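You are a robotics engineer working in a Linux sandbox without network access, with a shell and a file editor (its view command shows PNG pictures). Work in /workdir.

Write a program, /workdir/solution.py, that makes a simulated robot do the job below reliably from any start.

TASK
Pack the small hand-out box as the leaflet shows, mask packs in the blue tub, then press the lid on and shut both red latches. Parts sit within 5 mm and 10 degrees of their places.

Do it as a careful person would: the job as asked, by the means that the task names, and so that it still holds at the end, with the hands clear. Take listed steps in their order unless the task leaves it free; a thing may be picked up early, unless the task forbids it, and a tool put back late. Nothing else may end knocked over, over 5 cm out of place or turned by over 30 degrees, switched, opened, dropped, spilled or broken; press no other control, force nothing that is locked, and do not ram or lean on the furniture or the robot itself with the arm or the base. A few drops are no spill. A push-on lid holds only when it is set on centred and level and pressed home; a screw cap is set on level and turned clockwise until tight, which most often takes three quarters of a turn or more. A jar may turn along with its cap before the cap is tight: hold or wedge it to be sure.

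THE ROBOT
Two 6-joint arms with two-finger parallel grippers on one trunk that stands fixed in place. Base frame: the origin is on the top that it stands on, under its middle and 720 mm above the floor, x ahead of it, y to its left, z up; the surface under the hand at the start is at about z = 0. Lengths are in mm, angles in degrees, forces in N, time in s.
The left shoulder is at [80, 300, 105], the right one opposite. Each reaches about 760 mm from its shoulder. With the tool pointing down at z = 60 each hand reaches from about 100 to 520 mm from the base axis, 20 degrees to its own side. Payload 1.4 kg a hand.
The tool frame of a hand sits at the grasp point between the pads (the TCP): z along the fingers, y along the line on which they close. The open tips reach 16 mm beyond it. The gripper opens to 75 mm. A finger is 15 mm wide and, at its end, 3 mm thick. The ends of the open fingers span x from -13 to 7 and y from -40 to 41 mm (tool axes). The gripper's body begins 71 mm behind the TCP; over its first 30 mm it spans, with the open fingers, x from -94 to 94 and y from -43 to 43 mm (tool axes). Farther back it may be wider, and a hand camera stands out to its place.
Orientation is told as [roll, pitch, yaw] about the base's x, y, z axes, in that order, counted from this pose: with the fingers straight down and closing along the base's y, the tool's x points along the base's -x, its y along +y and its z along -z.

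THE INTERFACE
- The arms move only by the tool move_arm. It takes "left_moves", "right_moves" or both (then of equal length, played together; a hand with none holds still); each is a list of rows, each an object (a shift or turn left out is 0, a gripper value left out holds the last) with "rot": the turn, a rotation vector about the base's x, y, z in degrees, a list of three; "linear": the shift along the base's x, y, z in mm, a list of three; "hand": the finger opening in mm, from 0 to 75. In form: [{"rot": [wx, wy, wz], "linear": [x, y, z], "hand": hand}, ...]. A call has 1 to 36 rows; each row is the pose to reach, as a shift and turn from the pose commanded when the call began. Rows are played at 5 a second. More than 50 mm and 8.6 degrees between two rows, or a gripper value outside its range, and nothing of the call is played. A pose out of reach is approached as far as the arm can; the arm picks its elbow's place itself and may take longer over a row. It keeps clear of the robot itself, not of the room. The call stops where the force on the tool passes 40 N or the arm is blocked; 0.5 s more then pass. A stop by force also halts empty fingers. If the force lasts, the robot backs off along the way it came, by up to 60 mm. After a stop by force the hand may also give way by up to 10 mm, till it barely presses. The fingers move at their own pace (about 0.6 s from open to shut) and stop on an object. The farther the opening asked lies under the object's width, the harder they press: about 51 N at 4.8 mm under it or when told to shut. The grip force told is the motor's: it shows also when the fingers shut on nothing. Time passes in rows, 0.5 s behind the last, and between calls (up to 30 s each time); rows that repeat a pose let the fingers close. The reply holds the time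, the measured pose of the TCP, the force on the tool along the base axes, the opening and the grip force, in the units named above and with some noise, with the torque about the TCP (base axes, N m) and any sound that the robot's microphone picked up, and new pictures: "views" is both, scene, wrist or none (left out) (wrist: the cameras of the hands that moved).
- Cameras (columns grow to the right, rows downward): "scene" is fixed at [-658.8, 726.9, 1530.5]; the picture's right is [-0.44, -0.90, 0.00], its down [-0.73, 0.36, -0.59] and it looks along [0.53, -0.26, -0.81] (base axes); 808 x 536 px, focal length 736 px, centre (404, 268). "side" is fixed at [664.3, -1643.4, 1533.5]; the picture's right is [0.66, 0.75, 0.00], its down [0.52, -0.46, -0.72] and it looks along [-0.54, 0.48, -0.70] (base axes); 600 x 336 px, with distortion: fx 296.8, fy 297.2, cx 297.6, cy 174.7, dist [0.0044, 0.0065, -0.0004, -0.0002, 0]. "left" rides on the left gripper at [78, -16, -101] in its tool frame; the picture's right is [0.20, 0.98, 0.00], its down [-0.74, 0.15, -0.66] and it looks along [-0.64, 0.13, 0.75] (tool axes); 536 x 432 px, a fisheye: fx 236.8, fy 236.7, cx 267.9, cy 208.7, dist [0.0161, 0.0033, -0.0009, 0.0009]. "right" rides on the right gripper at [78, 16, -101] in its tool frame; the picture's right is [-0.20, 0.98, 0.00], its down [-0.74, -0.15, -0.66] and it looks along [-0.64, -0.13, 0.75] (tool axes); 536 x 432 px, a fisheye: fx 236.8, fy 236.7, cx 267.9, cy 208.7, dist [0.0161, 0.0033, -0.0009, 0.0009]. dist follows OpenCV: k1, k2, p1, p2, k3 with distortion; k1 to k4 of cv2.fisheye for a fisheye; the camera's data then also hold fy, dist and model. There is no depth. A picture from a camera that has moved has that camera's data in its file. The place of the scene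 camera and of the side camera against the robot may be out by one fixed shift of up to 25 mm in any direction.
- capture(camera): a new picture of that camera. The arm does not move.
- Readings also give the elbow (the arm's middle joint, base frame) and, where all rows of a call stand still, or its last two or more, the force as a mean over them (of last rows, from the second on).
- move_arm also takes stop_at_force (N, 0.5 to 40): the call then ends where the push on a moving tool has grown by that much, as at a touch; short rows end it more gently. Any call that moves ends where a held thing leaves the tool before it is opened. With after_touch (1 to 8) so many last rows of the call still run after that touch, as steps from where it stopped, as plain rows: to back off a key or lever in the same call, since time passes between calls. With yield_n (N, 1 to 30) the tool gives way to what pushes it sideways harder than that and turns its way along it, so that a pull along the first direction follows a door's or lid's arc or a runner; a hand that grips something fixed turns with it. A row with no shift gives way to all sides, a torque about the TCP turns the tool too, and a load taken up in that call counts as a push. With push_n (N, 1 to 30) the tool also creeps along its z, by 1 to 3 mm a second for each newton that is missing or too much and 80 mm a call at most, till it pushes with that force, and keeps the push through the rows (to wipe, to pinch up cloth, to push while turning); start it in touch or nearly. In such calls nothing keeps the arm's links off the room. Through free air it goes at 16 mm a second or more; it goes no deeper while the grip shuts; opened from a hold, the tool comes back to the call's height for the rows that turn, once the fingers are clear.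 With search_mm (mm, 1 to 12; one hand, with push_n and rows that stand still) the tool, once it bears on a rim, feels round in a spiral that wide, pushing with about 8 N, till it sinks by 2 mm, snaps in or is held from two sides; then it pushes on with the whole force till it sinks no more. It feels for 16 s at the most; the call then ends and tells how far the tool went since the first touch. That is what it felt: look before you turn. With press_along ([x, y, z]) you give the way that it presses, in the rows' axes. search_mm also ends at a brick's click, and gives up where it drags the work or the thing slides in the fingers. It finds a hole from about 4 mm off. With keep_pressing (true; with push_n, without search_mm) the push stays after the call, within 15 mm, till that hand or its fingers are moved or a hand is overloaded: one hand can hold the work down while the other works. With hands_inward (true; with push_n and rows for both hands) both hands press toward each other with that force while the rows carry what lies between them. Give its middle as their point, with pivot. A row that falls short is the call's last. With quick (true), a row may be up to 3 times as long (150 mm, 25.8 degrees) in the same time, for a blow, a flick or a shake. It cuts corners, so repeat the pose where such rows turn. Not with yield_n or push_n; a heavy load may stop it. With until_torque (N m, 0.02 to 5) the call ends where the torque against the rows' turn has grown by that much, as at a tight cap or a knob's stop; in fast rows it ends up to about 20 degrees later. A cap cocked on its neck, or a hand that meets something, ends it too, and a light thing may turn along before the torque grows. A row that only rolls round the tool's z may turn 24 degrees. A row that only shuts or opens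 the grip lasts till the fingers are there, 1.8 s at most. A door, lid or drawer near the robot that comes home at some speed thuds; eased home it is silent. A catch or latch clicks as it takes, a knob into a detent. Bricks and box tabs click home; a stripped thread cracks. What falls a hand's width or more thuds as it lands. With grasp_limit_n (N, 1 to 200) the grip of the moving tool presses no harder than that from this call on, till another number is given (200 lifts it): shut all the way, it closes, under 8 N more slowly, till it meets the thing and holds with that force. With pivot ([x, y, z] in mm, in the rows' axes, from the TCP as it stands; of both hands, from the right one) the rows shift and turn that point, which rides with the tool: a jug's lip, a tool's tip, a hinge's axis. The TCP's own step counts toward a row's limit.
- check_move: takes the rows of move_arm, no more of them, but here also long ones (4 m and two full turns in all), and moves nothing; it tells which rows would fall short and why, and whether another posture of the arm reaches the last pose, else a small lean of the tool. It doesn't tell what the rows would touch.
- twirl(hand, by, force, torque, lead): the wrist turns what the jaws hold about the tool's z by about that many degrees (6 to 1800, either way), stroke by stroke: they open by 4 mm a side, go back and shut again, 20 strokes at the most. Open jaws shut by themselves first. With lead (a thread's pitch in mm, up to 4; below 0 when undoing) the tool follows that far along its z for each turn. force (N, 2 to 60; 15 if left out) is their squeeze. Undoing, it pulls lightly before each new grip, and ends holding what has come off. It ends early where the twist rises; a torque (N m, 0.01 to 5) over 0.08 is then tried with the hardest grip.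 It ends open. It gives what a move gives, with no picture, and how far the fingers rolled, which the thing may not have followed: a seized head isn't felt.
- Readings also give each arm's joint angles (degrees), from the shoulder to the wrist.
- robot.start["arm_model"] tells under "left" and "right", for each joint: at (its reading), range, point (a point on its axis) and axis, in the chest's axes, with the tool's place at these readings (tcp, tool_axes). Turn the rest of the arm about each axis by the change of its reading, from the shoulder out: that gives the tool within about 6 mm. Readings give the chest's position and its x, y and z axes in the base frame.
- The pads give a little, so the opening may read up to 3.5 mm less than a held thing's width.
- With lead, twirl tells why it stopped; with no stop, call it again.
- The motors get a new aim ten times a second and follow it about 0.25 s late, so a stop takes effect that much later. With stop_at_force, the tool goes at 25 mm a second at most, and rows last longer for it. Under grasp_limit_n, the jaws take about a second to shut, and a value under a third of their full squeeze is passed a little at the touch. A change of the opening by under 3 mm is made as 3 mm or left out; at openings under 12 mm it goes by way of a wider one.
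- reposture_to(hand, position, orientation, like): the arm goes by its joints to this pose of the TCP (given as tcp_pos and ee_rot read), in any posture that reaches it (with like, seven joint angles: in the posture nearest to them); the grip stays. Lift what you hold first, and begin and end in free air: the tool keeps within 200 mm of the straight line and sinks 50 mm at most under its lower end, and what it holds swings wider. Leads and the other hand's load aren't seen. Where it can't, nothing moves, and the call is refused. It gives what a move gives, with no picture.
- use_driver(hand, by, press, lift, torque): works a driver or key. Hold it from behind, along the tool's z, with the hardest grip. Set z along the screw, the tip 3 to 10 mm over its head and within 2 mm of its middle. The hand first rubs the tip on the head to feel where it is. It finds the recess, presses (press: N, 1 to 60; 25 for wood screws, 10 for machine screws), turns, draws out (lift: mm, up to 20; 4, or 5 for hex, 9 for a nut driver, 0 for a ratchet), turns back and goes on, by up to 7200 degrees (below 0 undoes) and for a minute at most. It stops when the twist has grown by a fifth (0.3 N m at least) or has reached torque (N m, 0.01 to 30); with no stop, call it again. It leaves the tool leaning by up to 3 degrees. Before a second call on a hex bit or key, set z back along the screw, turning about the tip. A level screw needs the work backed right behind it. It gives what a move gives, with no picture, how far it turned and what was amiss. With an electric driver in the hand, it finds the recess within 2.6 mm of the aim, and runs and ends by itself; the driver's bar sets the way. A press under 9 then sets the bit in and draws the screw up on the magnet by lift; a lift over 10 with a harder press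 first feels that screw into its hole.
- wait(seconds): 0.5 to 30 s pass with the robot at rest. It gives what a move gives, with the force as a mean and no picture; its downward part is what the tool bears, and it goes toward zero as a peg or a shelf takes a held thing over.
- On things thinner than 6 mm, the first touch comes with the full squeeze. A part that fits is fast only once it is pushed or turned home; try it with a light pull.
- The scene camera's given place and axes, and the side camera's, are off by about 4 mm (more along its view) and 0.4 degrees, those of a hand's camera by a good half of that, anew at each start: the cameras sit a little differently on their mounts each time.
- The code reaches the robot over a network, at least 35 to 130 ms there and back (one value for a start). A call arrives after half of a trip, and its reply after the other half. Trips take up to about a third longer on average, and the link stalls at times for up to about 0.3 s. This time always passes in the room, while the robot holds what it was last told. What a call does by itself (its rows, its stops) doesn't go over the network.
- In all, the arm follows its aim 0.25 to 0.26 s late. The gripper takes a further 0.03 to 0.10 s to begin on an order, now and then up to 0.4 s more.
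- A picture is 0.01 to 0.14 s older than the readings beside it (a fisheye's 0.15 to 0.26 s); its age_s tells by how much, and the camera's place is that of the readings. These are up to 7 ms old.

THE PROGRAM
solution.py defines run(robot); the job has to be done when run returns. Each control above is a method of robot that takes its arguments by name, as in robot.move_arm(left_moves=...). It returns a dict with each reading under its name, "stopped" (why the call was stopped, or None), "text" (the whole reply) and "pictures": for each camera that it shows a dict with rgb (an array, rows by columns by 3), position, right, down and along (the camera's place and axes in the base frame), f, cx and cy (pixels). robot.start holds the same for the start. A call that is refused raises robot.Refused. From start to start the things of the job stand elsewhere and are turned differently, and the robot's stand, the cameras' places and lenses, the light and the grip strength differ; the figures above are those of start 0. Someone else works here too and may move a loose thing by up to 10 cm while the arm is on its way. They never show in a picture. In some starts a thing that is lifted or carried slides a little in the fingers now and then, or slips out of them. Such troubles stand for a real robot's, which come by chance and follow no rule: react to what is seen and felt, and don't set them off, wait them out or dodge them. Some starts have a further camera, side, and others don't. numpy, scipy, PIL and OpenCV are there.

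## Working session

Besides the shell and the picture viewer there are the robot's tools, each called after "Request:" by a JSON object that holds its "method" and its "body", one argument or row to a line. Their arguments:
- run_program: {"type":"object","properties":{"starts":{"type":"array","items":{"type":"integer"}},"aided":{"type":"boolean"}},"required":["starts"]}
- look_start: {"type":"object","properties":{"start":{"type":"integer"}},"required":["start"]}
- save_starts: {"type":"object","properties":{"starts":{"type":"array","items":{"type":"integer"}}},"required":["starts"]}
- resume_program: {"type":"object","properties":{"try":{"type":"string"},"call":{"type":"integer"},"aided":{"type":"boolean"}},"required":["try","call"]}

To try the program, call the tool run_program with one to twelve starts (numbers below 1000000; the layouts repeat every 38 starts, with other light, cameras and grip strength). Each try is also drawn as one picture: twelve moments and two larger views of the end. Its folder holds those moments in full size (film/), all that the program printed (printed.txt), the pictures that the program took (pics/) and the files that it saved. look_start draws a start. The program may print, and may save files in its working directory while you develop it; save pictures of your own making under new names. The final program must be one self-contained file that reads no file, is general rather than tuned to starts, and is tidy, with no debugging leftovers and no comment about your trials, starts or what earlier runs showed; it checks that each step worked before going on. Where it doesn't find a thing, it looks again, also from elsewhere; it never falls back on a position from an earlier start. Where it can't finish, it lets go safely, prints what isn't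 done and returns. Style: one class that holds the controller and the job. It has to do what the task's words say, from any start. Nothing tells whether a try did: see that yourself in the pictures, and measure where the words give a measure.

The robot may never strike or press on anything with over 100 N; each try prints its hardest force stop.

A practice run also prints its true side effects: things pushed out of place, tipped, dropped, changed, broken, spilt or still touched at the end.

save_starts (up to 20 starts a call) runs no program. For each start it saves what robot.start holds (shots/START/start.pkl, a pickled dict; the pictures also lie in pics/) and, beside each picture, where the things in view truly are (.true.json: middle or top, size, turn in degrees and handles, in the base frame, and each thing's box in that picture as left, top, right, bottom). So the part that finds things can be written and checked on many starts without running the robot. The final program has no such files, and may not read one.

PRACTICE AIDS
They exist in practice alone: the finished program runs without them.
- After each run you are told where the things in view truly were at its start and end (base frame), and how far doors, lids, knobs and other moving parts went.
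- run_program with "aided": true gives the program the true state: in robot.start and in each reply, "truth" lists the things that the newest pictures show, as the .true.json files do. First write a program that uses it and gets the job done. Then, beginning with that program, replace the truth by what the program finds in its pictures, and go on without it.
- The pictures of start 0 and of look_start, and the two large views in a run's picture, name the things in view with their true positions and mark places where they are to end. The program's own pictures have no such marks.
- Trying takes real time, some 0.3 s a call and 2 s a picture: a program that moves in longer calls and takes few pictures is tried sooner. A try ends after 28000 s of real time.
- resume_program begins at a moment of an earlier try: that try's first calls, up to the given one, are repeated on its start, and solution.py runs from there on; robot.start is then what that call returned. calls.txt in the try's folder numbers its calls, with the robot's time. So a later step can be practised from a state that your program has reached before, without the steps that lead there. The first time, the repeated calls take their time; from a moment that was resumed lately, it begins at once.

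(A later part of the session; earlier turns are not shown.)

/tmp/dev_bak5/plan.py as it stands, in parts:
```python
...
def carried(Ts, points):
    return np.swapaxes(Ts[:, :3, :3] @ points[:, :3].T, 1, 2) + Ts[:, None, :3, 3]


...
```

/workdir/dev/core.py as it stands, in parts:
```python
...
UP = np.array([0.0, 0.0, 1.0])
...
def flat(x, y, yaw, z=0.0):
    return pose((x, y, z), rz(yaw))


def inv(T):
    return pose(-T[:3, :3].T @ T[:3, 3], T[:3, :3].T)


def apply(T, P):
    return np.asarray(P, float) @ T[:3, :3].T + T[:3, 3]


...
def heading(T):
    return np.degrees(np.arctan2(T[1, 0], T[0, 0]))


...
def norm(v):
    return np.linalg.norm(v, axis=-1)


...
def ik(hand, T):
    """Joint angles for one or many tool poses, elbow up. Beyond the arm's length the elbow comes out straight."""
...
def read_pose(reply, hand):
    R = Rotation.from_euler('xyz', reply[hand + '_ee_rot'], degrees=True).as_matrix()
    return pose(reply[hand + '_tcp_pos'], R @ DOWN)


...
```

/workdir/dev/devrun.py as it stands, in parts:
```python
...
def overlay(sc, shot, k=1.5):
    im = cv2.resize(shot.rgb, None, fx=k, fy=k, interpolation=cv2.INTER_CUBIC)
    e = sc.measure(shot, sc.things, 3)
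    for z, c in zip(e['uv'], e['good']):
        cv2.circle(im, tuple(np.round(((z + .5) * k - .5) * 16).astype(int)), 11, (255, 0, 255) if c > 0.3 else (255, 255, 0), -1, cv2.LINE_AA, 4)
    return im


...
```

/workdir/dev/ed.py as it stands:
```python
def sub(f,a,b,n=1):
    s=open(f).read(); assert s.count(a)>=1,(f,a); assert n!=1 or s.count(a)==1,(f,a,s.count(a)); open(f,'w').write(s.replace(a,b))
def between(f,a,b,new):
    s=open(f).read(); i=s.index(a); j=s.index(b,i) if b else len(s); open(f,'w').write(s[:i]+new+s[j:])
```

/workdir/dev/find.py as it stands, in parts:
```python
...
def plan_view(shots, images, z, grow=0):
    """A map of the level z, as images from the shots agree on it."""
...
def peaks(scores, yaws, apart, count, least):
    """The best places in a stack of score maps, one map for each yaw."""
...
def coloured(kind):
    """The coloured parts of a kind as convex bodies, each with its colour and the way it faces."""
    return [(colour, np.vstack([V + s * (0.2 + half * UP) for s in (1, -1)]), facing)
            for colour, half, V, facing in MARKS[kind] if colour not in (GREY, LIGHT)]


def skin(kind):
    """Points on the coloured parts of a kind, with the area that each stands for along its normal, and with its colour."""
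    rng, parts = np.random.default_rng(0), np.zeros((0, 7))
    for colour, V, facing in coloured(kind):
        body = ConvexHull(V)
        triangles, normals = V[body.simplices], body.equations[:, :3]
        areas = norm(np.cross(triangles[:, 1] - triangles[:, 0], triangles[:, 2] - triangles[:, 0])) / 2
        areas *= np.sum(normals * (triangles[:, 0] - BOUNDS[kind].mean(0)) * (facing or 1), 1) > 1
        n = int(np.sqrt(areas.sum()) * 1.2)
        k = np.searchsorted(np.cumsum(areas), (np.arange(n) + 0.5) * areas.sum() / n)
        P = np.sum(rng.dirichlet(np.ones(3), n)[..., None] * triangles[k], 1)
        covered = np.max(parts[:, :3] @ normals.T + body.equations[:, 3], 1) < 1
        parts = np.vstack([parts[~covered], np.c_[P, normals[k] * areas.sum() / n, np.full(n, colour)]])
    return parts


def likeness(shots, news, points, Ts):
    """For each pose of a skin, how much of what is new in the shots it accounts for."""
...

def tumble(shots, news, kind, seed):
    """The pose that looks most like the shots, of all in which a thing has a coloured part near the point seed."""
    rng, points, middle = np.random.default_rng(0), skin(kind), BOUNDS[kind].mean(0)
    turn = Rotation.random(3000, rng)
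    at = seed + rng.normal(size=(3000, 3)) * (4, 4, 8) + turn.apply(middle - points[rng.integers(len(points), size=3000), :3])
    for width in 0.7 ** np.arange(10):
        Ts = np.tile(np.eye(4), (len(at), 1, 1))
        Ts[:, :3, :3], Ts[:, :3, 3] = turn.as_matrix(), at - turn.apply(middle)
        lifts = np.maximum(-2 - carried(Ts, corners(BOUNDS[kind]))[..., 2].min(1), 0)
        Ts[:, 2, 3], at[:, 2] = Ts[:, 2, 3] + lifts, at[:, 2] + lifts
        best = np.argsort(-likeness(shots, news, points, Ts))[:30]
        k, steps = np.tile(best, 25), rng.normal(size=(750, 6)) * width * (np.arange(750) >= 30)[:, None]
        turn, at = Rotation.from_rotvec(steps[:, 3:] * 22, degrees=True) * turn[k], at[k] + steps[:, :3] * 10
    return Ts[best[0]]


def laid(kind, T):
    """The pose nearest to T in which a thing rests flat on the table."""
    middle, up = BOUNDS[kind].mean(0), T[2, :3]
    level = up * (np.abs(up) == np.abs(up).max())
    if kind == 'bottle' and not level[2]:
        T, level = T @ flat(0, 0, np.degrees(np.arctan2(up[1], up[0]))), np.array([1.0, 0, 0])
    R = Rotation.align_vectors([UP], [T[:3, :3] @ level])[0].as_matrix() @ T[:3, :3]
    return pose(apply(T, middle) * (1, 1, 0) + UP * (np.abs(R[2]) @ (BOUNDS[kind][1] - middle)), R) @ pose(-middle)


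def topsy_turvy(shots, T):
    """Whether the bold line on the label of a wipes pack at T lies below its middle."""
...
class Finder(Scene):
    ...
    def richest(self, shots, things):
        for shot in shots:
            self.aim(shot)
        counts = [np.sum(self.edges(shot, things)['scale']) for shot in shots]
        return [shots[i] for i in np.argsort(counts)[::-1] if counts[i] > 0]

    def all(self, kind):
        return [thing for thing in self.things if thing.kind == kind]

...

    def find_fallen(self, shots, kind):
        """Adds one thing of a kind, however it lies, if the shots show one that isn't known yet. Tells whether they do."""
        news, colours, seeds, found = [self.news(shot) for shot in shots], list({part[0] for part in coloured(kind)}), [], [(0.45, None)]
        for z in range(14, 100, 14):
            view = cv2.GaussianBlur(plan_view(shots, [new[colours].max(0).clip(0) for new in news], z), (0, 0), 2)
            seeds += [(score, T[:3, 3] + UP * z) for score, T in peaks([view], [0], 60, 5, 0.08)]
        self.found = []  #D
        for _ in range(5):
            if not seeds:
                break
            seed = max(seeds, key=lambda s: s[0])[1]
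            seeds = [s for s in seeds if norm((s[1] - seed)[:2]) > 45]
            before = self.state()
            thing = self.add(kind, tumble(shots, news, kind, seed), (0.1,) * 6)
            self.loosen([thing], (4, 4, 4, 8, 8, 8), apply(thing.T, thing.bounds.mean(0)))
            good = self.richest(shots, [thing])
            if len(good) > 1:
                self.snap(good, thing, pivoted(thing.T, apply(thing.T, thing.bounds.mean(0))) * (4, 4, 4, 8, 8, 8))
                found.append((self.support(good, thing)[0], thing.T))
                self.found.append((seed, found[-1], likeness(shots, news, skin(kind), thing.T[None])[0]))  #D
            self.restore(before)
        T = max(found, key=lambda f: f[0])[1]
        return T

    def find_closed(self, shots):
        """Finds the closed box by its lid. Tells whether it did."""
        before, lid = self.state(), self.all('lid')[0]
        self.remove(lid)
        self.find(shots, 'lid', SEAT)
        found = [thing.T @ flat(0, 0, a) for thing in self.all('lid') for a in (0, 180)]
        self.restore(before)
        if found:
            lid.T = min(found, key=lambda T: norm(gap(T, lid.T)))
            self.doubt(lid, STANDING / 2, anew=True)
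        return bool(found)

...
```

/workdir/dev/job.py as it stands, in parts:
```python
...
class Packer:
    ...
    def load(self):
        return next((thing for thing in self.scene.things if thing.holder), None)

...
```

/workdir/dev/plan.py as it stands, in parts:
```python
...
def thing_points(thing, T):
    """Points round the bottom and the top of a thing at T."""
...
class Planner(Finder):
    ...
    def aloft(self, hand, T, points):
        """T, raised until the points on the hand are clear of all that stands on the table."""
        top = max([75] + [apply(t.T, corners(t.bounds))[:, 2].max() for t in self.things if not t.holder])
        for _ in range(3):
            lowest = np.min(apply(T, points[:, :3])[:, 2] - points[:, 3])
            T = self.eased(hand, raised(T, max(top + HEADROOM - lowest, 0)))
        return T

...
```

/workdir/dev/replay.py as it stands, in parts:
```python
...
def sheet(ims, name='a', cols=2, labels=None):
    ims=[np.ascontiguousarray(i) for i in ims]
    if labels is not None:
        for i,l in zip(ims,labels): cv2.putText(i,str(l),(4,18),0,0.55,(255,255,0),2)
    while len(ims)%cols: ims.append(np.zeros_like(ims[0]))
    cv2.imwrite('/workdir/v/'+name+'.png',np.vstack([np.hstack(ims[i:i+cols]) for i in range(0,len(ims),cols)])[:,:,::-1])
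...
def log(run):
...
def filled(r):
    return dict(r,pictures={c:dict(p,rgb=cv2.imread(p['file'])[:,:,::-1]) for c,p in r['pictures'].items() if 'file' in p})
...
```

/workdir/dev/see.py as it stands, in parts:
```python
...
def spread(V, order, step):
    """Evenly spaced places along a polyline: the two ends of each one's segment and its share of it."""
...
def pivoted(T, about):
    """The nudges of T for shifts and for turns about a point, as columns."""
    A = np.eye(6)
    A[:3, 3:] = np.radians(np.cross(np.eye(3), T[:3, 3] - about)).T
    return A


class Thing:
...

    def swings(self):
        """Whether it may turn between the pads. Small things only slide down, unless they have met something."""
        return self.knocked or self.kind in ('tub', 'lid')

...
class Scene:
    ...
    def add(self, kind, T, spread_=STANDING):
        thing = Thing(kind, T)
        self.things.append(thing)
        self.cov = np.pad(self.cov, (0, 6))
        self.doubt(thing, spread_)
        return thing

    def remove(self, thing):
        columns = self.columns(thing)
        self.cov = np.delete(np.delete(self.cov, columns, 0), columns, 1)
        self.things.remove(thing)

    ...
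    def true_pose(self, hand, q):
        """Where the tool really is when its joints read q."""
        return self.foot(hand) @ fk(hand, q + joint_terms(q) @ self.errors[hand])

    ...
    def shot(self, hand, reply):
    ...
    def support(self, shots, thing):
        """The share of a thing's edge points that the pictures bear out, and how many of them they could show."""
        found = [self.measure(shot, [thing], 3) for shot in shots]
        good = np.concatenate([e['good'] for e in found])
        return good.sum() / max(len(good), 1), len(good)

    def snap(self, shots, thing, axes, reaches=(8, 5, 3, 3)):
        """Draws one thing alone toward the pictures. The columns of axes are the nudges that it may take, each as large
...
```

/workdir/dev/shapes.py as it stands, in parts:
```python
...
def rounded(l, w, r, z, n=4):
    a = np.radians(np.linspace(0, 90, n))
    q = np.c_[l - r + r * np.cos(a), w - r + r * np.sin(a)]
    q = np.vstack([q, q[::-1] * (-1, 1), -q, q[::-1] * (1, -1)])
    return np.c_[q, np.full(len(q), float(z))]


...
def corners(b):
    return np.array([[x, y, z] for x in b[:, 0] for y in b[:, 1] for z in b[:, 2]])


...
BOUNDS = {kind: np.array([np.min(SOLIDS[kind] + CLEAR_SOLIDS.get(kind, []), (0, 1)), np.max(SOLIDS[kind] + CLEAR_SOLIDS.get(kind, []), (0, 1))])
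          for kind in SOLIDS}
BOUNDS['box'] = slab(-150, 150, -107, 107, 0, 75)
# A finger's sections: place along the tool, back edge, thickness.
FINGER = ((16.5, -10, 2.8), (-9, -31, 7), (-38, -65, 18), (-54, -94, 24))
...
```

```bash
cd /workdir/dev; python3 - <<'E'
from ed import *
between('find.py','def tumble(shots, news, kind, seed):','def laid(kind, T):','')
between('find.py','    def find_fallen(self, shots, kind):','    def find_closed(self, shots):','''    def underneath(self, P):
        """How high the known things stand under each of the points."""
        tops = np.zeros(len(P))
        for thing in self.things:
            if not thing.holder:
                at = apply(inv(thing.T), P * (1, 1, 0) + apply(thing.T, thing.bounds.mean(0)) * UP)
                over = np.all((at > thing.bounds[0] - 15) & (at < thing.bounds[1] + 15), 1)
                tops = np.maximum(tops, over * apply(thing.T, corners(thing.bounds))[:, 2].max())
        return tops

    def tumble(self, shots, news, kind, seed):
        """The pose that looks most like the shots, of all in which a thing rests with a coloured part near the point seed."""
        rng, points, middle = np.random.default_rng(0), skin(kind), MIDDLE[kind]
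        turn = Rotation.concatenate([Rotation.random(1500, rng), Rotation.from_euler('xz', np.c_[
            rng.choice((0, 90), 900), rng.uniform(0, 360, 900)], degrees=True)])
        at = seed + rng.normal(size=(2400, 3)) * (4, 4, 8) + turn.apply(middle - points[rng.integers(len(points), size=2400), :3])
        for width in 0.7 ** np.arange(9):
            Ts = np.tile(np.eye(4), (len(at), 1, 1))
            Ts[:, :3, :3] = turn.as_matrix()
            lowest = at[:, 2] + carried(Ts, corners(BOUNDS[kind]) - middle)[..., 2].min(1)
            at[:, 2] += np.clip(lowest, -3, self.underneath(at) + 2) - lowest
            Ts[:, :3, 3] = at - turn.apply(middle)
            scores = likeness(shots, news, points, Ts)
            best = np.argsort(-scores)[:30]
            k, steps = np.tile(best, 20), rng.normal(size=(600, 6)) * width * (np.arange(600) >= 30)[:, None]
            turn, at = Rotation.from_rotvec(steps[:, 3:] * 20, degrees=True) * turn[k], at[k] + steps[:, :3] * 9
        return scores[best[0]], Ts[best[0]]

    def spot(self, shots, kind):
        """The pose of a thing of a kind that isn't known yet, however it lies, or None if the shots show no such thing."""
        news, colours, seeds, found = [self.news(shot) for shot in shots], list({part[0] for part in coloured(kind)}), [], [(0, None)]
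        for z in range(14, 100, 14):
            view = cv2.GaussianBlur(plan_view(shots, [new[colours].max(0).clip(0) for new in news], z), (0, 0), 2)
            seeds += [(score, T[:3, 3] + UP * z) for score, T in peaks([view], [0], 60, 5, 0.1)]
        self.found = []  #D
        while seeds and len(found) < 5:
            strength, seed = max(seeds, key=lambda s: s[0])
            score, T = self.tumble(shots, news, kind, seed)
            seeds = [s for s in seeds if norm((s[1] - seed)[:2]) > 45]
            thing = self.add(kind, T)
            good = self.richest(shots, [thing])
            self.snap(good, thing, pivoted(T, thing.middle()) * (3, 3, 3, 5, 5, 5))
            share = self.support(good, thing)[0] if len(good) > 1 else 0
            found.append((score * share * (share > 0.5), thing.T))
            self.found.append((strength, seed, share, score, thing.T))  #D
            self.remove(thing)
        return max(found, key=lambda f: f[0])[1]

''')
sub('find.py','''normals * (triangles[:, 0] - BOUNDS[kind].mean(0))''','''normals * (triangles[:, 0] - MIDDLE[kind])''')
sub('find.py','''middle, up = BOUNDS[kind].mean(0), T[2, :3]''','''middle, up = MIDDLE[kind], T[2, :3]''')
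sub('find.py','''apply(thing.T, thing.bounds.mean(0)) * UP)''','''thing.middle() * UP)''')
sub('find.py','''over * apply(thing.T, corners(thing.bounds))[:, 2].max())''','''over * thing.top())''')
sub('shapes.py','''# A finger's sections''','''MIDDLE = {kind: bounds.mean(0) for kind, bounds in BOUNDS.items()}
# A finger's sections''')
sub('see.py','''    def swings(self):''','''    def middle(self):
        return apply(self.T, MIDDLE[self.kind])

    def top(self):
        return apply(self.T, corners(self.bounds))[:, 2].max()

    def swings(self):''')
sub('plan.py','[apply(t.T, corners(t.bounds))[:, 2].max() for t in','[t.top() for t in')
E
cat > t38.py <<'E'
from replay import *
run=sys.argv[1]; ns=[int(n) for n in sys.argv[2].split(',')]; kinds=sys.argv[3].split(',')
sc,_=snap(run,ns[-1]); L=log(run)
shots=[sc.shot(h,filled(L[n][2])) for n in ns for h in L[n][2]['pictures']]
for kind in kinds:
    if kind[0]=='-':
        kind=kind[1:]
        for t in sc.all(kind):
            if not t.packed: print('removed',t.T[:3,3],heading(t.T)); sc.remove(t)
    t0=time.time(); T=sc.spot(shots,kind); print(kind,'%.1fs'%(time.time()-t0))
    for st,seed,s,like,Tf in sc.found: print('  *'[Tf is T and 2],'seed %.2f'%st,seed,'support %.2f'%s,'like %.0f'%like,'mid',apply(Tf,MIDDLE[kind]),'up',Tf[2,:3].round(2).tolist(), 'x',round(heading(Tf)),kind=='wipes' and topsy_turvy(shots,Tf) or '')
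    if T is not None: sc.add(kind,T)
sheet([overlay(sc,s) for s in shots])
E
python3 t38.py 021_start6 80,81,82 bottle; python3 t38.py 027_start42 160,161,162,164 wipes,-bottle,bottle,bottle,bottle;  python3 t38.py 027_start42 192,193,195,197 wipes,wipes,bottle; python3 t38.py 027_start42 174,176,177,178 -lid,mask
```

```text
bottle 1.5s
  seed 0.61 [ 366. -412.   14.] support 0.18 like 434 mid [ 378.6 -387.2   19.4] up [-0.23, 0.95, -0.23] x 129 
* seed 0.61 [ 405. -274.   14.] support 0.84 like 2361 mid [ 403.4 -247.    16.4] up [-0.27, 0.96, 0.02] x -2 
  seed 0.54 [ 354. -361.   56.] support 0.30 like 371 mid [ 370.2 -380.8   34.7] up [0.7, -0.42, -0.58] x -34 
  seed 0.45 [ 435. -529.   84.] support 0.00 like 106 mid [ 418.6 -494.5   91.3] up [-0.66, 0.37, 0.66] x 157 
wipes 3.6s
* seed 0.72 [ 531. -382.   28.] support 0.91 like 3634 mid [ 532.6 -391.    11.7] up [-0.01, -1.0, -0.02] x 47 True
  seed 0.67 [ 474. -379.   70.] support 0.92 like 3407 mid [ 532.1 -390.6   12.5] up [0.03, 1.0, -0.02] x -134 True
  seed 0.60 [ 408. -625.   98.] support 0.00 like 64 mid [ 382.6 -692.2   54.8] up [-0.78, 0.42, -0.46] x 172 True
  seed 0.60 [ 516. -760.   14.] support 0.07 like 21 mid [ 505.8 -747.2   22.5] up [-0.02, 0.51, -0.86] x -160 
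removed [466.7  61.7  -0.7] -1.2400043566910155
removed [ 469.  -118.4   -0.2] -3.499947454285446
removed [ 482.  -203.8   -0.2] -3.0621563146129636
removed [427.5 -47.4  -0.1] -1.6196570607495673
removed [ 417.3 -416.4    0.5] -0.9712422501830292
bottle 1.7s
  seed 0.66 [ 420. -418.   56.] support 0.73 like 384 mid [ 417.1 -414.3   35.7] up [-0.01, 0.03, 1.0] x -68 
* seed 0.65 [ 471. -115.   56.] support 0.85 like 477 mid [ 468.2 -117.7   32.1] up [-0.02, 0.02, 1.0] x 75 
  seed 0.65 [429. -43.  56.] support 0.76 like 405 mid [426.  -47.6  32.4] up [0.0, 0.02, 1.0] x 157 
  seed 0.61 [477.   2.  14.] support 0.68 like 356 mid [434.6 -45.   33. ] up [-0.32, -0.04, 0.95] x -174 
bottle 1.9s
  seed 0.66 [ 420. -418.   56.] support 0.73 like 384 mid [ 417.1 -414.3   35.7] up [-0.01, 0.03, 1.0] x -68 
* seed 0.65 [429. -43.  56.] support 0.76 like 405 mid [426.  -47.6  32.4] up [0.0, 0.02, 1.0] x 157 
  seed 0.61 [477.   2.  14.] support 0.68 like 356 mid [434.6 -45.   33. ] up [-0.32, -0.04, 0.95] x -174 
  seed 0.60 [ 408. -625.   98.] support 0.00 like 86 mid [ 403.1 -706.2   38.7] up [0.2, 0.24, 0.95] x -21 
bottle 1.7s
* seed 0.66 [ 420. -418.   56.] support 0.73 like 384 mid [ 417.1 -414.3   35.7] up [-0.01, 0.03, 1.0] x -68 
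  seed 0.60 [ 408. -625.   98.] support 0.00 like 86 mid [ 403.1 -706.2   38.7] up [0.2, 0.24, 0.95] x -21 
  seed 0.60 [ 516. -760.   14.] support 0.00 like 121 mid [ 532.  -752.5   15.4] up [0.38, 0.92, 0.09] x -92 
  seed 0.59 [453.  47.  70.] support 0.00 like 117 mid [461.9  59.1  35.7] up [0.04, 0.03, 1.0] x 25 
bottle 1.9s
  seed 0.60 [ 408. -625.   98.] support 0.00 like 86 mid [ 403.1 -706.2   38.7] up [0.2, 0.24, 0.95] x -21 
  seed 0.60 [ 516. -760.   14.] support 0.00 like 121 mid [ 532.  -752.5   15.4] up [0.38, 0.92, 0.09] x -92 
  seed 0.59 [453.  47.  70.] support 0.00 like 117 mid [461.9  59.1  35.7] up [0.04, 0.03, 1.0] x 25 
  seed 0.59 [486.  89.  42.] support 0.00 like 116 mid [462.8  58.7  35.3] up [0.04, 0.02, 1.0] x -3 
wipes 3.7s
* seed 0.70 [504.   8.  14.] support 0.94 like 2464 mid [491.8   7.   18.6] up [0.06, -1.0, 0.01] x 73 True
  seed 0.69 [456.   5.  70.] support 0.96 like 2331 mid [497.4   8.1  11.1] up [0.0, 1.0, 0.02] x 70 
  seed 0.69 [ 495. -394.   14.] support 0.93 like 1487 mid [ 530.1 -390.1   12.5] up [0.03, 1.0, -0.02] x -138 True
  seed 0.67 [ 543. -352.   14.] support 0.92 like 1491 mid [ 529.2 -389.7   13.1] up [0.04, 1.0, -0.02] x -139 True
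wipes 3.4s
* seed 0.69 [ 495. -394.   14.] support 0.93 like 1487 mid [ 530.1 -390.1   12.5] up [0.03, 1.0, -0.02] x -138 True
  seed 0.67 [ 543. -352.   14.] support 0.92 like 1491 mid [ 529.2 -389.7   13.1] up [0.04, 1.0, -0.02] x -139 True
  seed 0.62 [390. -22.  56.] support 0.38 like -44 mid [447.6   4.2  52. ] up [0.78, -0.62, -0.11] x -168 
  seed 0.50 [231. 446.  98.] support 0.00 like -37 mid [271.9 517.7  53.6] up [-0.54, 0.13, 0.83] x 83 
bottle 1.8s
* seed 0.62 [390. -22.  56.] support 0.63 like 368 mid [387.8 -24.1  33.7] up [-0.1, 0.05, 0.99] x 123 
  seed 0.50 [231. 446.  98.] support 0.00 like -1 mid [198.1 486.4  20.4] up [-0.94, -0.08, -0.34] x -81 
  seed 0.48 [114. 446.  98.] support 0.00 like -1 mid [ 87.  496.8  20. ] up [-0.16, -0.95, -0.25] x 7 
  seed 0.47 [237. 497.  84.] support 0.00 like 24 mid [229.7 555.3  39.1] up [-0.33, 0.28, 0.9] x 148 
removed [586.8 322.8   2.6] 5.927746915252301
lid 3.3s
  seed 0.65 [630. 329.  28.] support 0.62 like 2212 mid [587.9 323.8  20.8] up [0.01, -0.0, 1.0] x 6 
* seed 0.63 [561. 320.  42.] support 0.63 like 2212 mid [587.9 323.9  21.3] up [0.02, -0.0, 1.0] x 6 
  seed 0.41 [516. 314.  56.] support 0.62 like 2205 mid [587.8 323.8  20.9] up [0.01, -0.0, 1.0] x 6 
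  seed 0.12 [588. 359.  14.] support 0.61 like 2166 mid [587.9 323.8  20.5] up [-0.01, 0.0, 1.0] x -174 
mask 2.0s
  seed 0.15 [ 789. -391.   28.] support 0.00 like 0 mid [ 799.1 -391.7   29.6] up [-0.39, 0.92, 0.0] x -57 
  seed 0.11 [ 735. -307.   70.] support 0.00 like 0 mid [ 723.4 -270.8   46.5] up [-0.42, -0.65, -0.64] x -59 
```

```bash
cd /workdir/dev; cat > t40.py <<'E'
from replay import *
run='027_start45'; L=log(run)
for sn,calls in ((263,(263,264,265,266,267,268)),(284,(284,285,286))):
  sc,_=snap(run,sn); lid=sc.all('lid')[0]
  for n in calls:
    r=L[n][2]; q=ik('left',read_pose(r,'left')); T=sc.true_pose('left',q)@lid.T
    V=rounded(153,111,16,3,6); a,b,f=spread(V,np.r_[np.arange(len(V)),0],4); P=apply(T,V[a]+(V[b]-V[a])*f)
    d=norm(P[:,:2]-(60,300)); k=d.argmin()
    print(n,q[:3],d[k].round(),P[k])
# nearest approach of the closed box and of the lying lid to the feet over all layouts
out=[]
for s in range(38):
    tr={}
    for f in glob.glob(f'/workdir/shots/{s}/pics/*.true.json'):
        j=json.load(open(f)); j=j if isinstance(j,list) else j.get('things',j)
        for t in j: tr[t['name']]=t
    b=[t for t in tr.values() if 'box' in t['name']][0]
    P=apply(flat(*b['centre'][:2],b['yaw']),V[a:=0:0] if 0 else rounded(153,111,16,3,6)) if 0 else None
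E
sed -i '$d' t40.py; cat >> t40.py <<'E'
    P=apply(flat(*b['centre'][:2],b['yaw']),V[a]+(V[a+1-len(V)*(a==len(V)-1)]-V[a])*0.5)
    P=np.vstack([P,apply(flat(*b['centre'][:2],b['yaw']),thing_points(lid,np.eye(4))[8:,:3])])
    out.append((s,int(min(norm(P[:,:2]-(60,y)).min() for y in (300,-300))),int(norm(P[:,:2]).min())))
print(sorted(out,key=lambda o:o[1])[:10]); print(sorted(out,key=lambda o:o[2])[:10])
E
python3 t40.py
```

```text
263 [  7.2   9.4 101.1] 190.0 [248.1 276.3 107.1]
264 [ 24.9 -39.2 133.2] 46.0 [ 99.5 276.3 102.7]
265 [ 24.8 -36.9 125.3] 41.0 [ 93.9 277.8 135.3]
266 [ 25.1 -35.9 132.1] 40.0 [ 88.6 271.8 110.2]
267 [ 25.1 -34.5 125. ] 36.0 [ 86.2 274.6 140. ]
268 [ 25.3 -37.8 133.2] 41.0 [ 88.3 269.8 106.3]
284 [ 63.6  -8.  108.1] 70.0 [ 76.1 231.7  72. ]
285 [58.7  5.3 88.1] 79.0 [ 90.1 227.4 134.2]
286 [58.8 -1.1 88. ] 78.0 [ 91.7 228.6 138.6]
[(0, 62, 141), (7, 83, 162), (28, 84, 108), (35, 88, 142), (32, 92, 136), (25, 93, 107), (29, 103, 152), (11, 106, 188), (19, 106, 140), (18, 108, 130)]
[(5, 114, 73), (9, 185, 84), (22, 160, 91), (34, 131, 101), (25, 93, 107), (28, 84, 108), (24, 142, 112), (31, 109, 116), (1, 137, 128), (18, 108, 130)]
```

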